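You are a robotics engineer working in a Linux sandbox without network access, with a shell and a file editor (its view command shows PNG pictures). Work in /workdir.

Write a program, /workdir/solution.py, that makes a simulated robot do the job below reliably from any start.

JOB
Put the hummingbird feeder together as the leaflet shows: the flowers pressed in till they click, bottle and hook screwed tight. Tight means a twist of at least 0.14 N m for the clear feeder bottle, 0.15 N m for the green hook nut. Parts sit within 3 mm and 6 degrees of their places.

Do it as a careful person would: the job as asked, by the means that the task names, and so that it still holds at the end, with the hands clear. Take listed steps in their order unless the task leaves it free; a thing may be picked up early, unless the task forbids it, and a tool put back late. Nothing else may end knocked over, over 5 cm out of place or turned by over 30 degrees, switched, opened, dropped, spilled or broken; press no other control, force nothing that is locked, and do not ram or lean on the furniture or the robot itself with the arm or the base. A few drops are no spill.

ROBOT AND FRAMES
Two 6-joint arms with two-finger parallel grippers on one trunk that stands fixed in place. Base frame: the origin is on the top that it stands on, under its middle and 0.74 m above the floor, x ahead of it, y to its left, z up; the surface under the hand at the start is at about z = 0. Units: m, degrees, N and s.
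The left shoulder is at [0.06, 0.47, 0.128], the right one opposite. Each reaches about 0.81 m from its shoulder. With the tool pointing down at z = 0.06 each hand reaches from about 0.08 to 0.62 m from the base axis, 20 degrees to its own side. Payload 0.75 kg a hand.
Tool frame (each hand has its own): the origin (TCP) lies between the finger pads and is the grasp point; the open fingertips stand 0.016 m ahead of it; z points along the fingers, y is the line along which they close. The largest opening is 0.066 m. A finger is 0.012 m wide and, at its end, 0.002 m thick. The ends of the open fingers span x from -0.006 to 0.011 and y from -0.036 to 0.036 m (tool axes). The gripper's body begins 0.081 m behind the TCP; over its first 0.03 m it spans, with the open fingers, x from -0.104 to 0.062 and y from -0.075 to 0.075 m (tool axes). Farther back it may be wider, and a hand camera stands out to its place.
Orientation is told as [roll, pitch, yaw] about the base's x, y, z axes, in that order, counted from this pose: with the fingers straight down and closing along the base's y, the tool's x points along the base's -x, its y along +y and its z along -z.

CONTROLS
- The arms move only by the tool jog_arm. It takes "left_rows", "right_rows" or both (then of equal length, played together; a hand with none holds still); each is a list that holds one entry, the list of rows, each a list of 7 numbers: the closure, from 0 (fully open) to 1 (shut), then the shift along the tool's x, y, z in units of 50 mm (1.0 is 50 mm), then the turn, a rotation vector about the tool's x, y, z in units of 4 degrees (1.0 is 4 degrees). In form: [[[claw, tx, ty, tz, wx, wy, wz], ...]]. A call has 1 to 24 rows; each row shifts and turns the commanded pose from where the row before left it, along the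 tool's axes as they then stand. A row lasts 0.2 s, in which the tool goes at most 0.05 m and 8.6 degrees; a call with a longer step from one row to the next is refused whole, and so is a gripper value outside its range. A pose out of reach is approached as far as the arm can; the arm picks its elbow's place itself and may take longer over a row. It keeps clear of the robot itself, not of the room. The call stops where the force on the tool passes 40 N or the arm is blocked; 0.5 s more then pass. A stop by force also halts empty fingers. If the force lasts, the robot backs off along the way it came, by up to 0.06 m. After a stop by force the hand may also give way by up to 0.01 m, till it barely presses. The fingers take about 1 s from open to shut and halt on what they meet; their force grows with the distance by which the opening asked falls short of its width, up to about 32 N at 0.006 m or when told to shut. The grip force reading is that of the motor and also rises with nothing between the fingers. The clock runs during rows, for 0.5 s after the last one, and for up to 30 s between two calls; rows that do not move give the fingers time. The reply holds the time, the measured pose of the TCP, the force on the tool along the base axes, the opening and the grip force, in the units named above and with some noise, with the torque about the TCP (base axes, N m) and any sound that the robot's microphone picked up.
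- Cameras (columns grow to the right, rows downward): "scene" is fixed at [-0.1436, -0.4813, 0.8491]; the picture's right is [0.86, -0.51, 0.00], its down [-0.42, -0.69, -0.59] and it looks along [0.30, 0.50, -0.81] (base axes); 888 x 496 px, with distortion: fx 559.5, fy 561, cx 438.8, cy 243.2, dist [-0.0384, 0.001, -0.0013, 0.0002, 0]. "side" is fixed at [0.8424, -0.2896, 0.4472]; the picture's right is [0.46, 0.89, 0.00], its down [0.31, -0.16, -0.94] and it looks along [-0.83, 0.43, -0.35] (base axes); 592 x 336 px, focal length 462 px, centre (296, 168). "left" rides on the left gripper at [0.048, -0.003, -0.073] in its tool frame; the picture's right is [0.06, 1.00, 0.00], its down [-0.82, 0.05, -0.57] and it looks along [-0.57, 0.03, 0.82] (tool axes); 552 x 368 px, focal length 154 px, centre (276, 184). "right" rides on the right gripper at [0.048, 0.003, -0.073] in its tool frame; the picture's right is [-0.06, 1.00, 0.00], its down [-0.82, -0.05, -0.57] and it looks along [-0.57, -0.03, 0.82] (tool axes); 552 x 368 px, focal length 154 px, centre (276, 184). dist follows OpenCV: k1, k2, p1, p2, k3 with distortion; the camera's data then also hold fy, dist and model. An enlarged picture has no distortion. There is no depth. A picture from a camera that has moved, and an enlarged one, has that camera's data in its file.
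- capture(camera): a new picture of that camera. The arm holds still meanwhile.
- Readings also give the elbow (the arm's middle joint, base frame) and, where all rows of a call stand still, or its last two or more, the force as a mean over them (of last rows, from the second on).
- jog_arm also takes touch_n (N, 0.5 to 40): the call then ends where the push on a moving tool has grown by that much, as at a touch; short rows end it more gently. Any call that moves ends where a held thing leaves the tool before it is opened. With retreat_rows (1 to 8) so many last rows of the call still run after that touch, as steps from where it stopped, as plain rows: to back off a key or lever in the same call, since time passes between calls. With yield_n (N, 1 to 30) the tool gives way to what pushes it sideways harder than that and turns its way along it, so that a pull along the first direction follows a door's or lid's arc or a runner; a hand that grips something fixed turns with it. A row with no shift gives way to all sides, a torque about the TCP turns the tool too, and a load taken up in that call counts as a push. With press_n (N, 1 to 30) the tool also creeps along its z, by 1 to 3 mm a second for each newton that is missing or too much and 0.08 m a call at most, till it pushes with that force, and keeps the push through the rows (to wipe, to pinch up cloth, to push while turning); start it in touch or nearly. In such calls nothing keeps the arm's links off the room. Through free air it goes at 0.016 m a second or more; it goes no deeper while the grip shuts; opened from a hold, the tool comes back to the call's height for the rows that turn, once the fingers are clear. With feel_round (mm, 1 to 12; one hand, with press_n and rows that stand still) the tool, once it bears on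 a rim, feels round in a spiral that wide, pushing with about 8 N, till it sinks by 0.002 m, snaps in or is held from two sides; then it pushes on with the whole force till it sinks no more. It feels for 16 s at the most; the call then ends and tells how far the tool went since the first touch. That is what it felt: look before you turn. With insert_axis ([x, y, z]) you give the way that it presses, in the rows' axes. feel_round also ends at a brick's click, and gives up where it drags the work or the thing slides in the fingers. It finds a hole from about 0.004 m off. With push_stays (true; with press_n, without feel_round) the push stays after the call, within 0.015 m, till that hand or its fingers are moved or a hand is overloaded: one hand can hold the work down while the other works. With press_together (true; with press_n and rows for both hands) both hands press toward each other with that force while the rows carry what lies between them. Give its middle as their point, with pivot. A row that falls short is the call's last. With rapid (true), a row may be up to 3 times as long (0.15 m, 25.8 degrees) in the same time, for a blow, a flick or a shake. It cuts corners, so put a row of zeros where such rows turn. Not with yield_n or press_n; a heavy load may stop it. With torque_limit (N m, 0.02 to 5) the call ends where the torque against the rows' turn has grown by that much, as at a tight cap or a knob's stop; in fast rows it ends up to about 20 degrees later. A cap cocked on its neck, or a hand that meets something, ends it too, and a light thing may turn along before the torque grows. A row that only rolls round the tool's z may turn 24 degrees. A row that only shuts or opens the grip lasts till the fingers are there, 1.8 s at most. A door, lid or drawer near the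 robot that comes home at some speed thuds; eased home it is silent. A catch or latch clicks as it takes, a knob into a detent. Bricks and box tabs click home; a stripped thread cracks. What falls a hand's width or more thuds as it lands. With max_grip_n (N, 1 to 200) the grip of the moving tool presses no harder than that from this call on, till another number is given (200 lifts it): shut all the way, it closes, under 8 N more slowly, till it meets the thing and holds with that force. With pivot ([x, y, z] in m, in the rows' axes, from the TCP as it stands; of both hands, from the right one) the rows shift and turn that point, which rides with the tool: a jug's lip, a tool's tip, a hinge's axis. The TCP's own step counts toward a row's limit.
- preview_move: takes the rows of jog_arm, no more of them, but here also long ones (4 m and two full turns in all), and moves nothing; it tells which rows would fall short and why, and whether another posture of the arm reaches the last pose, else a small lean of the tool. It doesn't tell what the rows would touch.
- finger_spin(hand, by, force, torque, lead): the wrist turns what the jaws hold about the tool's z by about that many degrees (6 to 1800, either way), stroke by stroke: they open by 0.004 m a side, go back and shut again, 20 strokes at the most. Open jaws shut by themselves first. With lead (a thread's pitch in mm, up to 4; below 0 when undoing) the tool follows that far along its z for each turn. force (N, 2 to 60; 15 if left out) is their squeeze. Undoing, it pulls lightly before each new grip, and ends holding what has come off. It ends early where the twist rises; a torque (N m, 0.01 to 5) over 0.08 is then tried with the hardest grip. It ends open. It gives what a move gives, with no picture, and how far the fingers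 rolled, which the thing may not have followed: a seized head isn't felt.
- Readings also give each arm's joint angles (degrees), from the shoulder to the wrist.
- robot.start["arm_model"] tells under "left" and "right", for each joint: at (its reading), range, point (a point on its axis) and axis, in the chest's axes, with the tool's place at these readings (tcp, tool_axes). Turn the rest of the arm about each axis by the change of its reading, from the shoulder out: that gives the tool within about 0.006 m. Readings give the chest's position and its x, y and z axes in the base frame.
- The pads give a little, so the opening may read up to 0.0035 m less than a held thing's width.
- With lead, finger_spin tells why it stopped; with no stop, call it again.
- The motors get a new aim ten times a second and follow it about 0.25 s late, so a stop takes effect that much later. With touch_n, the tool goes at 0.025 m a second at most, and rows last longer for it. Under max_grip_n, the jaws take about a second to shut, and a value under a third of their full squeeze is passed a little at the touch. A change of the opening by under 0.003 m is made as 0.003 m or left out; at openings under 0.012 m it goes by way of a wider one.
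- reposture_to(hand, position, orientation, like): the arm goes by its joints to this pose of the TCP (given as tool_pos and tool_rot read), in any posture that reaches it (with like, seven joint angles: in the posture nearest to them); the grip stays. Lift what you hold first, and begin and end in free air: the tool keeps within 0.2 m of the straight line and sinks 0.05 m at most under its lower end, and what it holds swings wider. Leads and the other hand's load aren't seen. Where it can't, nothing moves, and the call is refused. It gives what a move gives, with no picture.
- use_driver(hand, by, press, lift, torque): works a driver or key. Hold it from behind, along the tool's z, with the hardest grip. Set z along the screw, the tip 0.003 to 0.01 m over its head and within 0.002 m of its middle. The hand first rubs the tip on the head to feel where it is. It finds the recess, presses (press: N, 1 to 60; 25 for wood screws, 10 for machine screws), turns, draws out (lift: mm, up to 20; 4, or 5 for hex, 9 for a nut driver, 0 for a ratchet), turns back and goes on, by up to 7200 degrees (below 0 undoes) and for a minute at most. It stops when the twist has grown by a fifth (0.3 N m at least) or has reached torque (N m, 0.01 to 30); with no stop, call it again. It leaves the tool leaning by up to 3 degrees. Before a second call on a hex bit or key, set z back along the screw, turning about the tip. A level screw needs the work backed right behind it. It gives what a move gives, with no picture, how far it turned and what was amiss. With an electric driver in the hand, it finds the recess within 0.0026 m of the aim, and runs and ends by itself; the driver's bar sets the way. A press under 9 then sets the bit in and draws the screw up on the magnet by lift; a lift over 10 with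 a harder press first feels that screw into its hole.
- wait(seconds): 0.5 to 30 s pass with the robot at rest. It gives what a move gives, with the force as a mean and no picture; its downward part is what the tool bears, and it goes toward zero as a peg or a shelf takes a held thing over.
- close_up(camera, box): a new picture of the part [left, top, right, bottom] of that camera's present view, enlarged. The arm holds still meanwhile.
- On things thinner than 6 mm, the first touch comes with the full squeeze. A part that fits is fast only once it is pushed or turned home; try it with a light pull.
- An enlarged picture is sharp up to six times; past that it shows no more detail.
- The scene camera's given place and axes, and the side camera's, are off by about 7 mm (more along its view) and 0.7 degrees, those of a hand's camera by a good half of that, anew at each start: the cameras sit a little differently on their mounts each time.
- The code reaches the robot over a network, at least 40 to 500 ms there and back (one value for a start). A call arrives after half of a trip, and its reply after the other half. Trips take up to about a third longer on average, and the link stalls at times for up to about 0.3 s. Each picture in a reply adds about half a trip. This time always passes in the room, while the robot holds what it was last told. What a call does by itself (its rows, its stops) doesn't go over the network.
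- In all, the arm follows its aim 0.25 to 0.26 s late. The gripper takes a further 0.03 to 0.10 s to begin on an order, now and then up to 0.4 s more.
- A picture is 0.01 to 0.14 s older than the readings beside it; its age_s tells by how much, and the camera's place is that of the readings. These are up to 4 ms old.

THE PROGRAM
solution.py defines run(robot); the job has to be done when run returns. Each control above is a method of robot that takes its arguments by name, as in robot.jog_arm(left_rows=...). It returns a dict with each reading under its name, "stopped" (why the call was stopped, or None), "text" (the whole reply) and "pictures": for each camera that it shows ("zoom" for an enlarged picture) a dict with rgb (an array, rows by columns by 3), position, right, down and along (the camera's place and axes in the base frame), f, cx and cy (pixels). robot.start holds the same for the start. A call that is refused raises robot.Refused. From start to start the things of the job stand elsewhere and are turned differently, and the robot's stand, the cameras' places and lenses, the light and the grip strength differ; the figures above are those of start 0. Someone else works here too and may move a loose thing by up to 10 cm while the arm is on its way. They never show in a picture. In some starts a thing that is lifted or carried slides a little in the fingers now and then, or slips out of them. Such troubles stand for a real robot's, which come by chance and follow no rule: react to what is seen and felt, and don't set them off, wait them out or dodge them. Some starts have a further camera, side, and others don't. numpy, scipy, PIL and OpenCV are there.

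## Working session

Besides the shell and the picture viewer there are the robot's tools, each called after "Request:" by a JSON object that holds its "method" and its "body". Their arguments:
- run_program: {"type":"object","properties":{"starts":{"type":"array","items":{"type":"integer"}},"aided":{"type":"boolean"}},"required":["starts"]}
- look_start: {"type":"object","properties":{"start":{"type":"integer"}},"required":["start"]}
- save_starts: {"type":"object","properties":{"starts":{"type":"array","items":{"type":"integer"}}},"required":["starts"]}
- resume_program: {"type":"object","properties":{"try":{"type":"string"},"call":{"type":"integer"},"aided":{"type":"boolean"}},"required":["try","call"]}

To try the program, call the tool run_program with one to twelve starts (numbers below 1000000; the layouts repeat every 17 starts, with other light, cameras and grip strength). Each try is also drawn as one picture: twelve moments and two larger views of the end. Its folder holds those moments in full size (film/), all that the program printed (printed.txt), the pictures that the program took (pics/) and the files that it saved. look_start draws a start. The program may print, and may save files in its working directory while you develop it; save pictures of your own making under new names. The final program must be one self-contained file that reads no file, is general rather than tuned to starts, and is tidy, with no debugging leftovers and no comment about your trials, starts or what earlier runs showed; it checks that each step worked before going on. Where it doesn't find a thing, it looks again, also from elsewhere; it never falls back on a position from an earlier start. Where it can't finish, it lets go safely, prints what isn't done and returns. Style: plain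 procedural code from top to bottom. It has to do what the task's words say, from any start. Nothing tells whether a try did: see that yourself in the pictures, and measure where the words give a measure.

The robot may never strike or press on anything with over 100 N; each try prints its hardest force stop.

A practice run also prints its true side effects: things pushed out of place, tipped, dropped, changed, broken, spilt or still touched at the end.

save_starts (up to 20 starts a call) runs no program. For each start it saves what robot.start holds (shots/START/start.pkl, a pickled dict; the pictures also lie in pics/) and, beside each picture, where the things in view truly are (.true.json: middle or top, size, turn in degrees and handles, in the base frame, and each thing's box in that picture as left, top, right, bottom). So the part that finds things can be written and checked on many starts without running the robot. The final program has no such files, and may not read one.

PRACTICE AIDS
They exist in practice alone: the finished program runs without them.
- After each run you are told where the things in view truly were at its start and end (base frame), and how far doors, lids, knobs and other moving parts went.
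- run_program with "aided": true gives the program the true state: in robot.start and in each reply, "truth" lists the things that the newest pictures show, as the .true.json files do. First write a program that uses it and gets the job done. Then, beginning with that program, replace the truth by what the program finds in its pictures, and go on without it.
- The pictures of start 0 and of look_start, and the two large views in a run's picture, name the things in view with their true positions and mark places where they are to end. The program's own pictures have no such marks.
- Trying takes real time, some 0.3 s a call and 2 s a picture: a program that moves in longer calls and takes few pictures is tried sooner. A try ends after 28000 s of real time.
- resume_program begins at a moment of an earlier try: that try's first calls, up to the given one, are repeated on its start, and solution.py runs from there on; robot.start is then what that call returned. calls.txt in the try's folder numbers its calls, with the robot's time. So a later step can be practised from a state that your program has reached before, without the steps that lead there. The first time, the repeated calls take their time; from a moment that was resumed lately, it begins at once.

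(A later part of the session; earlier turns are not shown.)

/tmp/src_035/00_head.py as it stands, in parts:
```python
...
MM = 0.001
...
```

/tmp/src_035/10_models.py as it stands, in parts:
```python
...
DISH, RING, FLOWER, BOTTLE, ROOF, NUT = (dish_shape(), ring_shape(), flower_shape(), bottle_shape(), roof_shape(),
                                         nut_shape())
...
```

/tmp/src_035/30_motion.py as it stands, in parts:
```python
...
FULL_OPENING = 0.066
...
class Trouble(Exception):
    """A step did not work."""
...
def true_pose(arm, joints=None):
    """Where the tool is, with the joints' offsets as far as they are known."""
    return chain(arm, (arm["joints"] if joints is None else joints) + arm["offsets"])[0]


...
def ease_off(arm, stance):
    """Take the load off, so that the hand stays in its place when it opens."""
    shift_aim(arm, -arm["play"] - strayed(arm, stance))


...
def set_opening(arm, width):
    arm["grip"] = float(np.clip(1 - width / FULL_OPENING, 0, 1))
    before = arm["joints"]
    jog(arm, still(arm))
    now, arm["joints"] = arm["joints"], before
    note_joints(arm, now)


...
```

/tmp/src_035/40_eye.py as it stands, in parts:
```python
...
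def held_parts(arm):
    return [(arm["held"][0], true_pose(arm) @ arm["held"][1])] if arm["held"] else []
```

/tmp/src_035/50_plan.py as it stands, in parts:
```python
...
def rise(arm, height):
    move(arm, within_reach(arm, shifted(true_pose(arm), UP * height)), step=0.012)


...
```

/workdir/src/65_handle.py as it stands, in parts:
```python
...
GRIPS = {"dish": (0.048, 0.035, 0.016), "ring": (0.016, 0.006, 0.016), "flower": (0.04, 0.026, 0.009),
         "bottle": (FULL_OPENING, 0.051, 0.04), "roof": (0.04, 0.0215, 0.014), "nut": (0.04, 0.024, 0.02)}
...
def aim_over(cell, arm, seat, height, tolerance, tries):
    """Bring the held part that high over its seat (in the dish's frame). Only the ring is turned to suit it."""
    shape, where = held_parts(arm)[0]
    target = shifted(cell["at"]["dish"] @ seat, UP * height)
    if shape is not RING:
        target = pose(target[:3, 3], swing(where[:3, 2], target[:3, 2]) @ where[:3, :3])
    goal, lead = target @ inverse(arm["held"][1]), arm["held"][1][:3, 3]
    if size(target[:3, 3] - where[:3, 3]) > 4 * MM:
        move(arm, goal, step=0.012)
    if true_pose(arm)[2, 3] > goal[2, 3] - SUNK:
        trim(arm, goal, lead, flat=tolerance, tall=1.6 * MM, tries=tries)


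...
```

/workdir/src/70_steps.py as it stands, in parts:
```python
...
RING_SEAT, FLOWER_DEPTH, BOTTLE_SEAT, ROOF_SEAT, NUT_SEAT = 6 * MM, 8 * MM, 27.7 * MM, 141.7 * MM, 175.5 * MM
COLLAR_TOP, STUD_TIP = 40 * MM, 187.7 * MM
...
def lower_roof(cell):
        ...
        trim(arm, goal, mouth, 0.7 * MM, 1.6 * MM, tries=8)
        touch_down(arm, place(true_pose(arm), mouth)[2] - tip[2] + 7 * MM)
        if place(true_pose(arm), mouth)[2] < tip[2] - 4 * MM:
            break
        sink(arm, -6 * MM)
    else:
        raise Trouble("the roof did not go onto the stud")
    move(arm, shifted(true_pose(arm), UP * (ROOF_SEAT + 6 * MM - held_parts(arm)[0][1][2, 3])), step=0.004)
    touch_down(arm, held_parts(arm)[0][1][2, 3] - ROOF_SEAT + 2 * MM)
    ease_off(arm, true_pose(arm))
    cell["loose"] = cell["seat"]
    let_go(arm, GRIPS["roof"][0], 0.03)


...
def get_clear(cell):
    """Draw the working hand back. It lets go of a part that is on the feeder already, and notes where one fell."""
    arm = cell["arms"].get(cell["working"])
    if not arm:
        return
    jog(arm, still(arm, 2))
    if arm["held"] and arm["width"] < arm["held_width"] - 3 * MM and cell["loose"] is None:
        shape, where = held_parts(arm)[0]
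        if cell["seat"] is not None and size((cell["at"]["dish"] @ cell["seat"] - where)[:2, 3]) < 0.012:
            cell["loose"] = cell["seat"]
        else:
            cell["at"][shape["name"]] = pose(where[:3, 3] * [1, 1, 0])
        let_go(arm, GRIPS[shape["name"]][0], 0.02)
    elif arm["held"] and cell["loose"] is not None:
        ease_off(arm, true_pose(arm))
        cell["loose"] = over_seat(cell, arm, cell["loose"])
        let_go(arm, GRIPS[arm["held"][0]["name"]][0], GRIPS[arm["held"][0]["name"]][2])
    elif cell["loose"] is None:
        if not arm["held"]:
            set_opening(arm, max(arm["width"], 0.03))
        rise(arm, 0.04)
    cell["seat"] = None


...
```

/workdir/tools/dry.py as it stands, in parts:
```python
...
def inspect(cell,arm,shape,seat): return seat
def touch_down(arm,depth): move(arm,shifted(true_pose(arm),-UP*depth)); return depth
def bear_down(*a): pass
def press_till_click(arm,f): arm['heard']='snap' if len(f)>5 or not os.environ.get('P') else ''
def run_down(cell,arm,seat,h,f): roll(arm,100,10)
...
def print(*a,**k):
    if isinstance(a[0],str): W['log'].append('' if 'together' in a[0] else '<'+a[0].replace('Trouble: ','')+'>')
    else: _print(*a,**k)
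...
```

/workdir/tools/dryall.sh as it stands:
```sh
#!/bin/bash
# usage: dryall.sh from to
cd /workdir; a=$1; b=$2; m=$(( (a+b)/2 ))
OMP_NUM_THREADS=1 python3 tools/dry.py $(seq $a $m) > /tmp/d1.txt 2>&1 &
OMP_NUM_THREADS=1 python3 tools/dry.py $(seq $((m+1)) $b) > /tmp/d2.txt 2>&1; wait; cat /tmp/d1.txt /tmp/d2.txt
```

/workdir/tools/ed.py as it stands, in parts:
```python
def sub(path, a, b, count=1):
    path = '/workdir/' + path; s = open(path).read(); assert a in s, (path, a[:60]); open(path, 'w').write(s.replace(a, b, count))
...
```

```bash
cd /workdir; cat > /tmp/xr.py <<'E'
_mv=move
def move(arm,goal,*a,**k):
    _mv(arm,goal,*a,**k)
    if sys._getframe(1).f_code.co_name=='lower_roof': W['log'].append(f"z{(held_parts(arm)[0][1][2,3]-STUD_TIP)*1e3:.0f}")
E
X=/tmp/xr.py tools/dryall.sh 0 33 | sed 's/.*roo:/roo:/' | cut -c1-150
```

```text
roo:l0 z25 z25 z-13 z-40 nut:r0  rows 1048 3s {}
roo:l24 z25 z25 z-13 z-40 nut:r0  rows 939 4s {}
roo:l0 z25 z25 z-13 z-40 nut:r0  rows 1150 4s {}
roo:l0 z25 z25 z-13 z-40 nut:r0  rows 1232 4s {}
roo:l0 z25 z25 z-13 z-40 nut:r0  rows 1242 5s {}
roo:l0 z25 z25 z-13 z-40 nut:r0  rows 1125 4s {}
roo:r24 z25 z25 z-13 z-40 nut:l0  rows 1021 4s {}
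roo:l0 z25 z25 z-13 z-40 nut:r0  rows 1120 4s {}
roo:l0 z25 z25 z-13 z-40 nut:r0  rows 1087 5s {}
roo:l0 z25 z25 z-13 z-40 nut:r0  rows 1151 4s {}
roo:l0 z25 z25 z-13 z-40 nut:r0  rows 1127 4s {}
roo:l0 z25 z25 z-13 z-40 nut:r0  rows 1020 3s {}
roo:l0 z25 z25 z-13 z-40 nut:r0  rows 1109 4s {}
roo:l0 z25 z25 z-13 z-40 nut:r0  rows 1086 4s {}
roo:l0 z25 z25 z-13 z-40 nut:l0  rows 1068 4s {}
roo:l0 z25 z25 z-13 z-40 nut:r0  rows 1070 4s {}
roo:l0 z25 z25 z-13 z-40 nut:r0  rows 1107 3s {}
roo:l0 z25 z25 z-13 z-40 nut:r0  rows 1051 3s {}
roo:l24 z25 z25 z-13 z-40 nut:r0  rows 956 4s {}
roo:l0 z25 z25 z-13 z-40 nut:r0  rows 1144 4s {}
roo:l0 z25 z25 z-13 z-40 nut:r0  rows 1233 4s {}
roo:l0 z25 z25 z-13 z-40 nut:r0  rows 1228 5s {}
roo:l0 z25 z25 z-13 z-40 nut:l0  rows 1075 4s {}
roo:r12 z24 z25 z-13 z-40 nut:l0  rows 959 4s {}
roo:l0 z25 z25 z-13 z-40 nut:r0  rows 1126 4s {}
roo:l0 z25 z25 z-13 z-40 nut:r0  rows 1093 5s {}
roo:l0 z25 z25 z-13 z-40 nut:r0  rows 1253 5s {}
roo:l0 z25 z25 z-13 z-40 nut:r0  rows 1137 4s {}
roo:l0 z25 z25 z-13 z-40 nut:r0  rows 1018 3s {}
roo:l0 z25 z25 z-13 z-40 nut:r0  rows 1245 4s {}
roo:l0 z25 z25 z-13 z-40 nut:r0  rows 1235 4s {}
roo:l1 z25 z25 z-13 z-40 nut:l0  rows 1077 4s {}
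roo:l0 z25 z25 z-13 z-40 nut:r0  rows 1064 4s {}
roo:l0 z25 z25 z-13 z-40 nut:r0  rows 1219 4s {}
```

```bash
cd /workdir; python3 - <<'E'
import glob,re
for d in sorted(glob.glob('runs/03[05]_*')):
    L=open(d+'/log.txt').read().split('\n'); on=False; out=[]
    for l in L:
        if '== put_roof' in l: on=True; out=[]
        if on and 'sink:sink' in l:
            m=re.search(r'went (\S+) (\S+) (\S+) .* F (\S+) (\S+) (\S+)',l); out.append(f'{m[3]}/{m[6]}')
        if on and 'TRUTH red feeder roof' in l: pass
        if on and '== let_go' in l: out.append('|')
        if on and '|' in out and 'fit roof' in l: out.append(re.findall(r'\[(.*?)\]',l)[1]); break
    print(d[5:],' '.join(out))
E
```

```text
030_start25 -4.6/1 -5.6/0 -5.7/1 -0.0/2 0.2/5 |  0.3 -2.4  0.1
030_start27 -4.6/1 -4.2/1 -2.0/1 -5.6/1 0.1/3 -0.1/8 | -0.1  0.2  0.5
030_start33 -2.3/4 6.6/-0 -2.5/7 3.1/-1 -1.4/4 5.2/-0 -4.0/-1 -2.0/2 -5.0/0 -6.6/-0 -1.2/3 -0.0/4 0.1/5 | -0.3 -3.5  0.3
030_start34 -7.2/-0 -5.1/-0 -4.2/3 -0.4/5 | -0.6 -0.8  0.5
030_start35 -6.3/0 -4.0/0 -5.0/2 -0.4/4 | -0.8 -1.7 -0.4
030_start36 -3.2/1 -0.2/-1 -0.4/0 -2.9/-1 -0.2/-1 9.2/-1 -3.7/-2 -5.1/-2 -3.3/1 -5.7/2 -0.1/3 -0.0/5 |  0.3  0.3 -0.4
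030_start37 -6.3/-1 -7.7/-1 -8.7/3 -0.0/6 |  1.1 -1.6  0.2
030_start39 -4.5/2 -1.5/1 -4.9/-1 -8.1/1 -0.3/7 | 1.7 1.4 0.2
030_start40 -2.9/-2 -0.3/-0 -1.0/-0 -5.3/-0 -4.6/0 -2.2/0 -0.9/1 -1.0/1 -2.7/1 -0.0/2 |  0.3  1.  -0.3
030_start41 -7.9/-1 -4.2/0 -6.4/2 -0.0/4 -0.1/6 |  1.2 -0.2  0.5
035_start108 -6.8/-1 -5.0/-2 -4.8/0 0.0/3 -0.0/4 | -0.3  3.  -0.2
035_start111 -6.5/-1 -6.1/-2 -7.1/5 |  0.8 -2.9 -0.1
035_start114 
035_start115 
035_start116 -6.1/1 -3.7/0 -4.2/4 | 0.9 2.8 0.1
035_start117 -5.4/0 -6.1/-1 -6.4/5 | 0.6 1.  0.1
035_start118 -4.6/1 -6.2/-1 -7.4/1 -2.1/6 |  1.4 -1.6  0.4
035_start119 -1.5/1 -1.1/1 -0.3/1 -0.5/1 -2.5/-1 9.7/-1 -2.6/2 -0.0/9 7.7/-0 -4.7/0 -4.9/-1 -7.1/2 -0.1/3 -0.1/4 -0.3/4 | -1.3  0.6  0.7
035_start120 -9.5/-1 -4.7/-1 -5.7/1 -0.0/3 -0.2/4 |  0.9 -1.5  0.2
035_start121 -5.7/-1 -6.3/-1 -6.5/1 -0.0/6 | -0.2 -0.2  0.6
035_start122 -5.8/-1 -2.9/-1 -1.6/-1 -7.5/-0 -0.5/3 -0.1/5 | 0.  0.2 0.2
035_start125 -4.9/0 -7.7/-1 -4.9/1 -1.6/2 -0.0/2 -0.1/3 -0.2/3 |  0.3  2.2 -0.2
```

```bash
cd /workdir; python3 - <<'E'
exec(open('tools/ed.py').read())
sub('src/70_steps.py','''    touch_down(arm, held_parts(arm)[0][1][2, 3] - ROOF_SEAT + 2 * MM)
    ease_off(arm, true_pose(arm))
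''','''    touch_down(arm, held_parts(arm)[0][1][2, 3] - ROOF_SEAT + 8 * MM)
    rests = abs(held_parts(arm)[0][1][2, 3] - ROOF_SEAT) < 5.5 * MM
    ease_off(arm, true_pose(arm))
    if not rests:
        raise Trouble("the roof did not come to rest on the bottle")
''')
sub('src/70_steps.py','''        rise(arm, 0.04)
    cell["seat"] = None''','''        rise(arm, 0.07 if arm["held"] else 0.04)
    cell["seat"] = None''')
E
python3 - <<'E'
s=open('/workdir/tools/dry.py').read()
s=s.replace("def touch_down(arm,depth): move(","def touch_down(arm,depth):\n    if W['step']=='put_roof' and arm['held'] and arm['held'][0] is ROOF and 0.12<held_parts(arm)[0][1][2,3]<0.155: depth-=.008\n    move(")
open('/workdir/tools/dry.py','w').write(s)
E
tools/dryall.sh 170 181 | cut -c1-260; tools/build.sh tools/debug.py
```

```text
170 nut:r0 ->[ 160 -165] rin:l0 flo:r0 flo:r0 flo:r20 flo:r10 bot:r16 roo:l0 [dish moved [260 -10]] <dish gone.> ->[230 210] dis:r15 ->[235 -10] roo:l12 nut:r0  rows 1401 5s {}
171 rin:l0 flo:r0 flo:r0 flo:r10 flo:r20 bot:r30 roo:l24 [dish moved [ 172 -145]] <dish gone.> ->[225 150] dis:r14 ->[ 155 -105] roo:l24 nut:r0  rows 1295 7s {}
172 nut:r0 ->[ 135 -155] dis:l0 ->[145  20] rin:l0 flo:r0 flo:r10 flo:r10 [dish moved [215 -17]] <dish gone.> flo:r0 bot:r30 roo:l12 nut:r0  rows 1220 5s {}
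173 dis:l0 ->[155  20] nut:r0 ->[ 215 -145] rin:l0 flo:r0 flo:r10 flo:r20 flo:r0 bot:r30 roo:l0 [dish moved [170 113]] <dish gone.> ->[265 250] dis:l14 ->[155  20] roo:l0 nut:r0  rows 1473 5s {}
174 dis:l0 ->[155  20] nut:r0 ->[ 145 -155] rin:l0 flo:r0 flo:r0 flo:r10 [dish moved [203 -64]] <dish gone.> nut:r0 ->[ 210 -240] flo:r10 bot:r30 roo:l24 nut:r0  rows 1359 6s {}
175 nut:r20 ->[ 280 -115] rin:l0 flo:r0 flo:r0 flo:r10 flo:r10 bot:r45 roo:l0 [dish moved [208  24]] <dish gone.> ->[225 245] dis:l15 ->[200  10] nut:r0 ->[ 280 -150] roo:l0 nut:r0  rows 1495 5s {}
176 nut:l0 ->[275 225] rin:r0 flo:l0 [dish moved [210  37]] <dish gone.> flo:l20 flo:l20 flo:l0 bot:l16 roo:r12 nut:l0  rows 1133 5s {}
177 nut:r0 ->[ 225 -140] rin:l0 flo:r0 flo:r0 flo:r10 flo:r10 bot:r16 roo:l0 [dish moved [114  89]] <dish gone.> ->[235 275] dis:l14 ->[140  20] roo:l0 nut:r0  rows 1413 5s {}
178 dis:l0 ->[150  20] rin:l0 flo:r0 flo:r0 flo:r10 flo:r10 bot:r15 [dish moved [198  34]] <dish gone.> dis:l0 ->[195  10] nut:r0 ->[ 270 -150] roo:l0 nut:r0  rows 1340 5s {}
179 dis:l0 ->[150  20] rin:l0 flo:r0 flo:r0 flo:r10 flo:r10 bot:r15 roo:l0 nut:r0 [dish moved [241 -16]] <dish gone.>  rows 1255 4s {}
180 nut:r0 ->[ 200 -140] rin:l0 flo:r0 [dish moved [169  86]] <dish gone.> dis:l0 ->[155  20] flo:r10 flo:r10 flo:r0 bot:r16 roo:l0 nut:r0  rows 1237 4s {}
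181 rin:l0 flo:r0 flo:r10 flo:r10 flo:r0 bot:r16 roo:l0 [dish moved [141  68]] <dish gone.> ->[230 200] dis:l15 ->[140  20] roo:l0 nut:r0  rows 1303 4s {}
built 2139
```

```bash
cd /workdir; python3 - <<'E'
import glob,re,numpy as np
for d in sorted(glob.glob('runs/029_*')+glob.glob('runs/03[05]_*')):
    L=open(d+'/log.txt').read().split('\n'); step='survey'; sub=''; last={}; out=[]; taking=None
    for l in L:
        m=re.search(r'== (\w+) *(.*)',l)
        if m:
            if m[1].startswith('put_') and m[1] not in('put_down','put_aside'): step=m[1][4:]
            sub=m[1]
            if m[1]=='take': taking=m[2].split()[-1]
            if m[1]=='let_go': pass
            if m[1].startswith('find'): taking=None
        m=re.search(r'TRUTH (.*?) \[(.*?)\] yaw (\S+) tilt (\S+)',l)
        if m and 'flower' not in m[1] and 'ring' not in m[1]:
            n=m[1].split()[-1]; p=np.array([float(x) for x in m[2].split()])
            if n in last and n!=taking and not (n in('bottle','roof','nut') and last[n][2]>100) and not(taking=='dish'):
                out.append(f"{l.split()[0][1:]}:{step}/{sub}:{n}{np.linalg.norm(p-last[n]):.0f}")
            last[n]=p
    print(d[5:],' '.join(out)[:330])
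E
```

```text
029_start23 
029_start24 320:bottle/regrip:dish7 333:bottle/regrip:dish6
029_start25 453:roof/take:dish6
029_start26 213:flower/carry_over:dish6 332:bottle/regrip:dish6
029_start27 208:flower/carry_over:dish6 490:roof/let_go:roof6
029_start28 286:bottle/carry_over:dish6 506:nut/tighten:dish7
029_start29 
029_start30 498:nut/carry_over:dish7
029_start31 
029_start32 313:bottle/carry_over:dish6 367:bottle/tighten:dish6 486:nut/regrip:dish6
029_start33 550:bottle/measure_fallen:roof99 550:bottle/measure_fallen:bottle31 550:bottle/measure_fallen:leaflet114 552:bottle/measure_fallen:roof15 552:bottle/measure_fallen:leaflet11 601:bottle/look_from_above:dish9 635:bottle/take:leaflet12
029_start38 314:flower/carry_over:dish6 390:bottle/regrip:dish6
030_start25 412:nut/carry_over:dish10
030_start27 
030_start33 145:flower/let_go:dish7 475:roof/take:dish6
030_start34 
030_start35 328:bottle/regrip:dish6
030_start36 331:bottle/carry_over:dish8 511:nut/regrip:dish6
030_start37 312:bottle/carry_over:dish7 448:roof/take:dish6
030_start39 601:nut/regrip:dish14 602:nut/regrip:dish8 606:nut/regrip:dish16 607:nut/regrip:dish20 610:nut/regrip:dish10
030_start40 518:nut/carry_over:dish7 521:nut/carry_over:dish7
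030_start41 323:bottle/regrip:dish6 488:nut/regrip:dish7
035_start108 
035_start111 
035_start114 77:ring/carry_over:dish8 280:bottle/carry_over:dish11 287:bottle/carry_over:dish7 288:bottle/carry_over:dish7 290:bottle/carry_over:dish8 292:bottle/carry_over:dish6 297:bottle/carry_over:dish8 300:bottle/carry_over:dish11 308:bottle/regrip:dish40 312:bottle/regrip:dish9
035_start115 157:flower/take:bottle48 158:flower/take:bottle100 361:bottle/regrip:dish14 365:bottle/regrip:dish13 367:bottle/regrip:dish20 368:bottle/regrip:dish7 369:bottle/regrip:dish9 487:bottle/take:dish36
035_start116 
035_start117 424:roof/take:dish7
035_start118 
035_start119 295:bottle/regrip:dish9 307:bottle/regrip:dish6
035_start120 289:bottle/regrip:dish7 462:nut/tighten:dish6
035_start121 293:bottle/carry_over:dish6
035_start122 
035_start125 379:roof/take:dish6
```

```bash
cd /workdir; awk -F'[][ ]' '$2>=570 && $2<=625' runs/030_start39/log.txt | grep -v "TRUTH yel\|TRUTH green perch\|TRUTH clear\|TRUTH red feeder roof" | cut -c1-135 | head -80
```

```text
[570 746s] v152 fit nut 0.87 moved [0.  0.1 0.1] [ 0.1  0.  -0.1] at [147.3  15.1 189.4] tilt 1.0
[570 746s] v152 fit dish 0.95 moved [0.1 0.1 0.2] [ 0.  -0.   2.9] at [148.5  15.1   0.1] tilt 0.2
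[570 746s]    OFF [-1.3  0.9 13.8] rel tilt 1.0 offsets [ 0.  -0.3 -0.1  2.2 -0.1 -1.7]
[577 754s]    trim False 7 [ 1.3 -0.9  1.4] -> [-0.5 -1.2  0.3]
[578 754s] v153 fit nut 0.89 moved [ 0.  -0.1 -0.1] [-0.2 -0.   0.2] at [148.3  15.6 190.5] tilt 0.5
[578 754s] v153 fit dish 0.96 moved [ 0.1  0.1 -0.1] [ 0.  -0.   0.9] at [148.7  14.9  -0.1] tilt 0.2
[578 754s]    OFF [-0.3  1.6 15. ] rel tilt 0.3 offsets [ 0.  -0.3 -0.1  2.2 -0.1 -1.7]
[580 757s]    trim True 2 [ 0.3 -1.6  0.2] -> [-0.2 -0.5  1.3]
[581 757s] v154 fit nut 0.85 moved [ 0.  -0.  -0.1] [ 0.  -0.1 -0. ] at [148.   14.7 189.2] tilt 0.2
[581 757s] v154 fit dish 0.95 moved [-0.  -0.2 -0. ] [-0.  -0.   1.6] at [148.6  14.5  -0.1] tilt 0.1
[581 757s]    OFF [-0.6  0.9 13.8] rel tilt 0.1 offsets [ 0.  -0.3 -0.1  2.2 -0.1 -1.7]
[582 759s]    sink:sink went 0.2 -0.7 -3.2 tilt 0.8 F -0 -2 -0 Mz -0.05 | play 0.03 0.95 -0.16 -0.12 -0.29 -0.04 | tau 0.21 0.06 -0.34 
[583 760s]    sink:sink went 0.1 0.9 -0.4 tilt 0.1 F 1 -0 3 Mz 0.02 | play 0.04 1.16 -0.06 -0.15 -0.02 -0.04 | tau 0.25 1.20 0.70 0.11 
[584 761s]    TRUTH green hook nut [152.  13. 208.] yaw -99.0 tilt 0
[584 761s]    sink:sink went -0.1 -0.2 -4.1 tilt 0.7 F -0 -4 -1 Mz 0.01 | play 0.01 0.87 -0.06 -0.10 -0.26 -0.05 | tau 0.12 -0.05 -0.74
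[585 761s] v155 fit nut 0.89 moved [0.1 0.2 0.1] [ 0.7 -0.3  0. ] at [147.1  15.  181.6] tilt 0.4
[585 761s] v155 fit dish 1.00 moved [-2.2  0.1  0.5] [-0.3  0.1 -0. ] at [146.4  14.5   0.4] tilt 0.3
[585 761s]    OFF [ 0.4 -0.3  5.6] rel tilt 0.2 offsets [ 0.  -0.3 -0.1  2.2 -0.1 -1.7]
[586 763s]    sink:bear went 0.9 -0.8 -0.2 tilt 0.2 F 0 -3 10 Mz 0.01 | play 0.04 1.61 0.57 -0.17 -0.29 0.02 | tau 0.25 5.37 2.70 0.21 
[587 770s]   CALL jog_arm {'torque_limit': 0.08} stopped: None F [0.9, 1.8, 12.4] M [0.02, 0.13, 0.01] w 0.024 | 
[587 770s]    sink:ROLL 130/130  went 0.2 1.1 -1.4 tilt 0.1 F 0 1 12 Mz 0.01 | play 0.05 1.41 0.65 -0.16 -0.15 0.42 | tau 0.01 5.57 3.6
[588 776s]   CALL jog_arm {'torque_limit': 0.08} stopped: None F [0.5, -0.5, 11.3] M [0.1, 0.02, 0.03] w 0.024 | 
[588 776s]    sink:ROLL 130/130  went 0.8 -0.4 -0.7 tilt 0.3 F 1 -1 10 Mz 0.03 | play 0.15 1.25 0.78 -0.24 -0.38 0.18 | tau 0.36 4.91 2
[589 779s]   CALL jog_arm {'torque_limit': 0.08} stopped: None F [-0.6, -1.5, 8.6] M [0.14, 0.07, 0.04] w 0.0237 | 
[589 779s]    sink:ROLL 60/60  went -1.1 -0.2 -0.3 tilt 0.1 F -0 -2 8 Mz 0.04 | play 0.05 1.28 0.67 -0.29 -0.37 0.57 | tau -0.05 4.02 1
[590 781s]    sink:ease went -0.1 -0.2 -0.3 tilt 0.4 F 1 5 5 Mz -0.05 | play 0.15 -0.01 -0.04 -0.15 -0.06 -0.13 | tau 0.09 1.80 1.95 0.
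[591 781s] v156 fit nut 0.89 moved [ 0.2 -0.1  0.7] [ 0.2 -0.8 -0.6] at [146.6  14.7 179.2] tilt 0.1
[591 781s] v156 fit dish 0.99 moved [-0.9  0.4 -0.4] [ 0.2  0.1 -0.1] at [145.7  15.2  -0.1] tilt 0.1
[591 781s]    OFF [ 0.6 -0.6  3.7] rel tilt 0.1 offsets [ 0.  -0.3 -0.1  2.1 -0.1 -1.7]
[591 781s] == regrip right
[593 788s]    sink:ROLL -335/-334  went -0.5 -0.4 0.6 tilt 0.1 F 0 -1 -1 Mz 0.00 | play 0.10 0.03 0.07 -0.20 -0.26 -0.36 | tau 0.18 -0.
[593 788s]    trim True 0 [-0.2  1.  -1.1] -> [-0.2  1.  -1.1]
[595 791s]    sink:bear went -0.0 0.6 -0.3 tilt 0.5 F 0 1 13 Mz -0.01 | play 0.06 1.67 0.24 -0.21 0.43 -0.01 | tau 0.06 6.29 3.96 0.16 
[596 798s]   CALL jog_arm {'torque_limit': 0.08} stopped: None F [0.5, 4.4, 11.8] M [-0.02, 0.0, 0.03] w 0.0237 | 
[596 798s]    sink:ROLL 130/129  went -0.4 1.5 -1.2 tilt 0.1 F 1 4 11 Mz 0.03 | play -0.03 1.21 0.79 -0.11 0.18 0.80 | tau 0.01 5.28 4.
[597 803s]   CALL jog_arm {'torque_limit': 0.08} stopped: None F [1.8, -0.5, 9.5] M [0.17, 0.06, 0.06] w 0.0237 | 
[597 803s]    sink:ROLL 130/130  went 2.4 -1.9 -0.7 tilt 0.3 F 1 -1 10 Mz 0.06 | play 0.32 1.40 0.32 -0.26 0.19 0.69 | tau 0.32 5.13 2.
[598 807s]   CALL jog_arm {'torque_limit': 0.08} stopped: None F [0.0, -1.7, 5.6] M [0.11, 0.04, 0.01] w 0.0237 | 
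[598 807s]    sink:ROLL 76/76  went -2.3 0.1 -0.0 tilt 0.4 F -1 -4 6 Mz 0.01 | play 0.02 1.15 0.74 -0.18 -0.30 0.36 | tau 0.01 3.43 1.2
[599 809s]    sink:ease went 0.1 0.4 -0.2 tilt 0.3 F 1 3 0 Mz 0.00 | play -0.01 -0.12 0.16 -0.07 -0.01 -0.07 | tau 0.06 -0.27 0.35 0.06
[600 809s] v157 fit nut 0.92 moved [0.5 0.2 1. ] [-0.7 -0.3 -0.8] at [145.8  15.7 177.9] tilt 0.5
[600 809s] v157 fit dish 0.99 moved [-1.1 -0.1  0.5] [-0.3  0.1  0.2] at [144.7  15.1   0.4] tilt 0.4
[600 809s]    OFF [ 0.4 -0.5  2. ] rel tilt 0.2 offsets [ 0.  -0.3 -0.1  2.1 -0.2 -1.7]
[600 809s] == regrip right
[601 810s]    TRUTH red feeder dish [141.  13.  20.] yaw -103.0 tilt 0
[601 810s]    TRUTH green hook nut [142.  13. 205.] yaw -39.0 tilt 0
[602 815s]    TRUTH red feeder dish [145.   6.  20.] yaw -93.0 tilt 0
[602 815s]    TRUTH green hook nut [145.   6. 204.] yaw -29.0 tilt 0
[602 815s]    sink:ROLL -335/-335  went -0.8 -0.0 -0.4 tilt 0.2 F 0 4 1 Mz -0.02 | play -0.17 -0.13 0.09 0.04 0.04 -0.36 | tau -0.16 0.
[603 817s]    trim True 1 [ 0.9  1.7 -0. ] -> [ 1.1 -0.9 -1.2]
[605 820s]    sink:bear went 1.0 -1.4 -0.4 tilt 0.1 F 1 2 12 Mz 0.01 | play 0.22 1.64 0.37 -0.05 0.11 -0.10 | tau 0.43 5.51 3.72 0.11 0
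[606 829s]    TRUTH red feeder dish [140.  21.  20.] yaw -108.0 tilt 0
[606 829s]    TRUTH green hook nut [140.  22. 204.] yaw -157.0 tilt 0
[606 829s]   CALL jog_arm {'torque_limit': 0.08} stopped: None F [-1.5, 1.1, 13.3] M [-0.1, -0.01, 0.01] w 0.0211 | 
[606 829s]    sink:ROLL 130/129  went -5.0 0.1 -0.6 tilt 0.6 F -2 0 13 Mz 0.01 | play -0.29 1.29 0.84 -0.15 -0.64 0.72 | tau -0.81 6.35
[607 834s]    TRUTH red feeder dish [158.  13.  20.] yaw -130.0 tilt 0
[607 834s]    TRUTH green hook nut [158.  11. 203.] yaw 72.0 tilt 0
[607 834s]   CALL jog_arm {'torque_limit': 0.08} stopped: None F [0.6, 1.8, 7.9] M [-0.09, 0.04, 0.02] w 0.0208 | 
[607 834s]    sink:ROLL 130/130  went 4.3 1.1 -0.2 tilt 0.4 F 0 1 8 Mz 0.02 | play 0.05 1.08 1.12 0.11 -0.46 0.47 | tau 0.14 3.97 2.54 
[608 836s]    sink:bear went 0.3 0.2 -0.3 tilt 0.3 F 1 5 15 Mz 0.03 | play 0.01 1.29 1.24 0.36 -0.36 0.18 | tau 0.08 6.81 5.09 0.28 0.6
[609 837s]    sink:bear went -0.1 0.0 0.0 tilt 0.1 F 1 0 7 Mz 0.01 | play -0.01 0.89 1.04 0.49 -0.46 0.20 | tau 0.28 3.53 2.23 0.27 0.0
[610 842s]    TRUTH red feeder dish [153.   4.  20.] yaw -128.0 tilt 0
[610 842s]    TRUTH green hook nut [152.   4. 203.] yaw -3.0 tilt 0
[610 842s]   CALL jog_arm {'torque_limit': 0.08} stopped: None F [1.1, 0.9, 7.5] M [0.07, -0.23, 0.0] w 0.0208 | 
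[610 842s]    sink:ROLL 75/74  went 3.5 -0.5 -0.6 tilt 0.2 F 1 1 8 Mz 0.00 | play 0.42 1.09 0.61 0.45 0.04 0.47 | tau 0.49 3.81 2.68 0.
[611 844s]    sink:ease went -0.8 -1.0 0.1 tilt 0.2 F 0 0 0 Mz -0.05 | play 0.36 0.18 -0.28 0.09 0.03 -0.15 | tau 0.21 0.03 0.11 0.11 0
[612 844s] v158 fit nut 0.41 moved [ 0.  -2.1  0.5] [ 0.3 -0.4  0.1] at [148.6  13.  176.3] tilt 0.5
[612 844s] v158 fit nut 0.94 moved [-1.   0.9  0.8] [-0.6  1.9  3.4] at [147.2   5.4 175.8] tilt 0.3
[612 844s]    SLIDE nut True [-9.7 -1.6 -0.1] [ 0.5  0.3 -7.3] w 20.8 check_both
[612 844s] v158 fit dish 0.25 moved [ 2.1 -5.2 -0.1] [-0.2  0.3  4.2] at [147.1  10.3   0.2] tilt 0.7
[612 844s] v158 fit dish 0.98 moved [ 2.5 -9.4 -0.5] [ 0.1  0.1 -0. ] at [147.5   6.1  -0.1] tilt 0.1
[612 844s] v158 fit dish 0.98 moved [ 3.5  0.5 -0.2] [ 0.1  0.1 -0. ] at [147.5   6.   -0.2] tilt 0.1
[612 844s]    OFF [-0.5 -0.5  0.5] rel tilt 0.3 offsets [ 0.  -0.3 -0.1  2.1 -0.1 -1.7]
[612 844s] == regrip right
[615 852s]    sink:ROLL -335/-335  went 0.1 -1.1 0.0 tilt 0.1 F 1 4 1 Mz -0.05 | play -0.06 -0.49 -0.25 0.09 0.12 0.10 | tau -0.00 -0.0
[615 852s]    trim True 0 [ 0.1  0.8 -1.6] -> [ 0.1  0.8 -1.6]
[617 856s]    sink:bear went -0.2 -0.7 -0.2 tilt 0.2 F -0 2 9 Mz 0.02 | play -0.05 1.33 0.31 0.03 0.02 0.11 | tau -0.24 4.08 2.85 0.02 
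[618 861s]   CALL jog_arm {'torque_limit': 0.08} stopped: stopped in row 24 (right hand): the torque grew by the amount asked; the comm
[618 861s]    sink:ROLL 130/129 STOP went 0.2 1.5 -0.5 tilt 0.2 F -1 -2 4 Mz -0.03 | play -0.00 0.00 0.00 -0.00 -0.00 0.00 | tau -0.21 
[619 862s]    sink:ease went -0.0 -0.0 -0.0 tilt 0.0 F 1 3 5 Mz -0.04 | play 0.03 -0.50 0.81 -0.10 -0.66 0.00 | tau 0.11 2.15 1.88 0.06
```

```bash
cd /workdir; python3 - <<'E'
exec(open('tools/ed.py').read())
sub('src/65_handle.py','''    shape, where = held_parts(arm)[0]
    set_opening(arm, GRIPS[shape["name"]][0])
    for rolled''','''    shape, where = held_parts(arm)[0]
    set_opening(arm, FULL_OPENING)
    for rolled''')
E
tools/build.sh tools/debug.py; cp -r src /tmp/src_037
```

```text
built 2139
```

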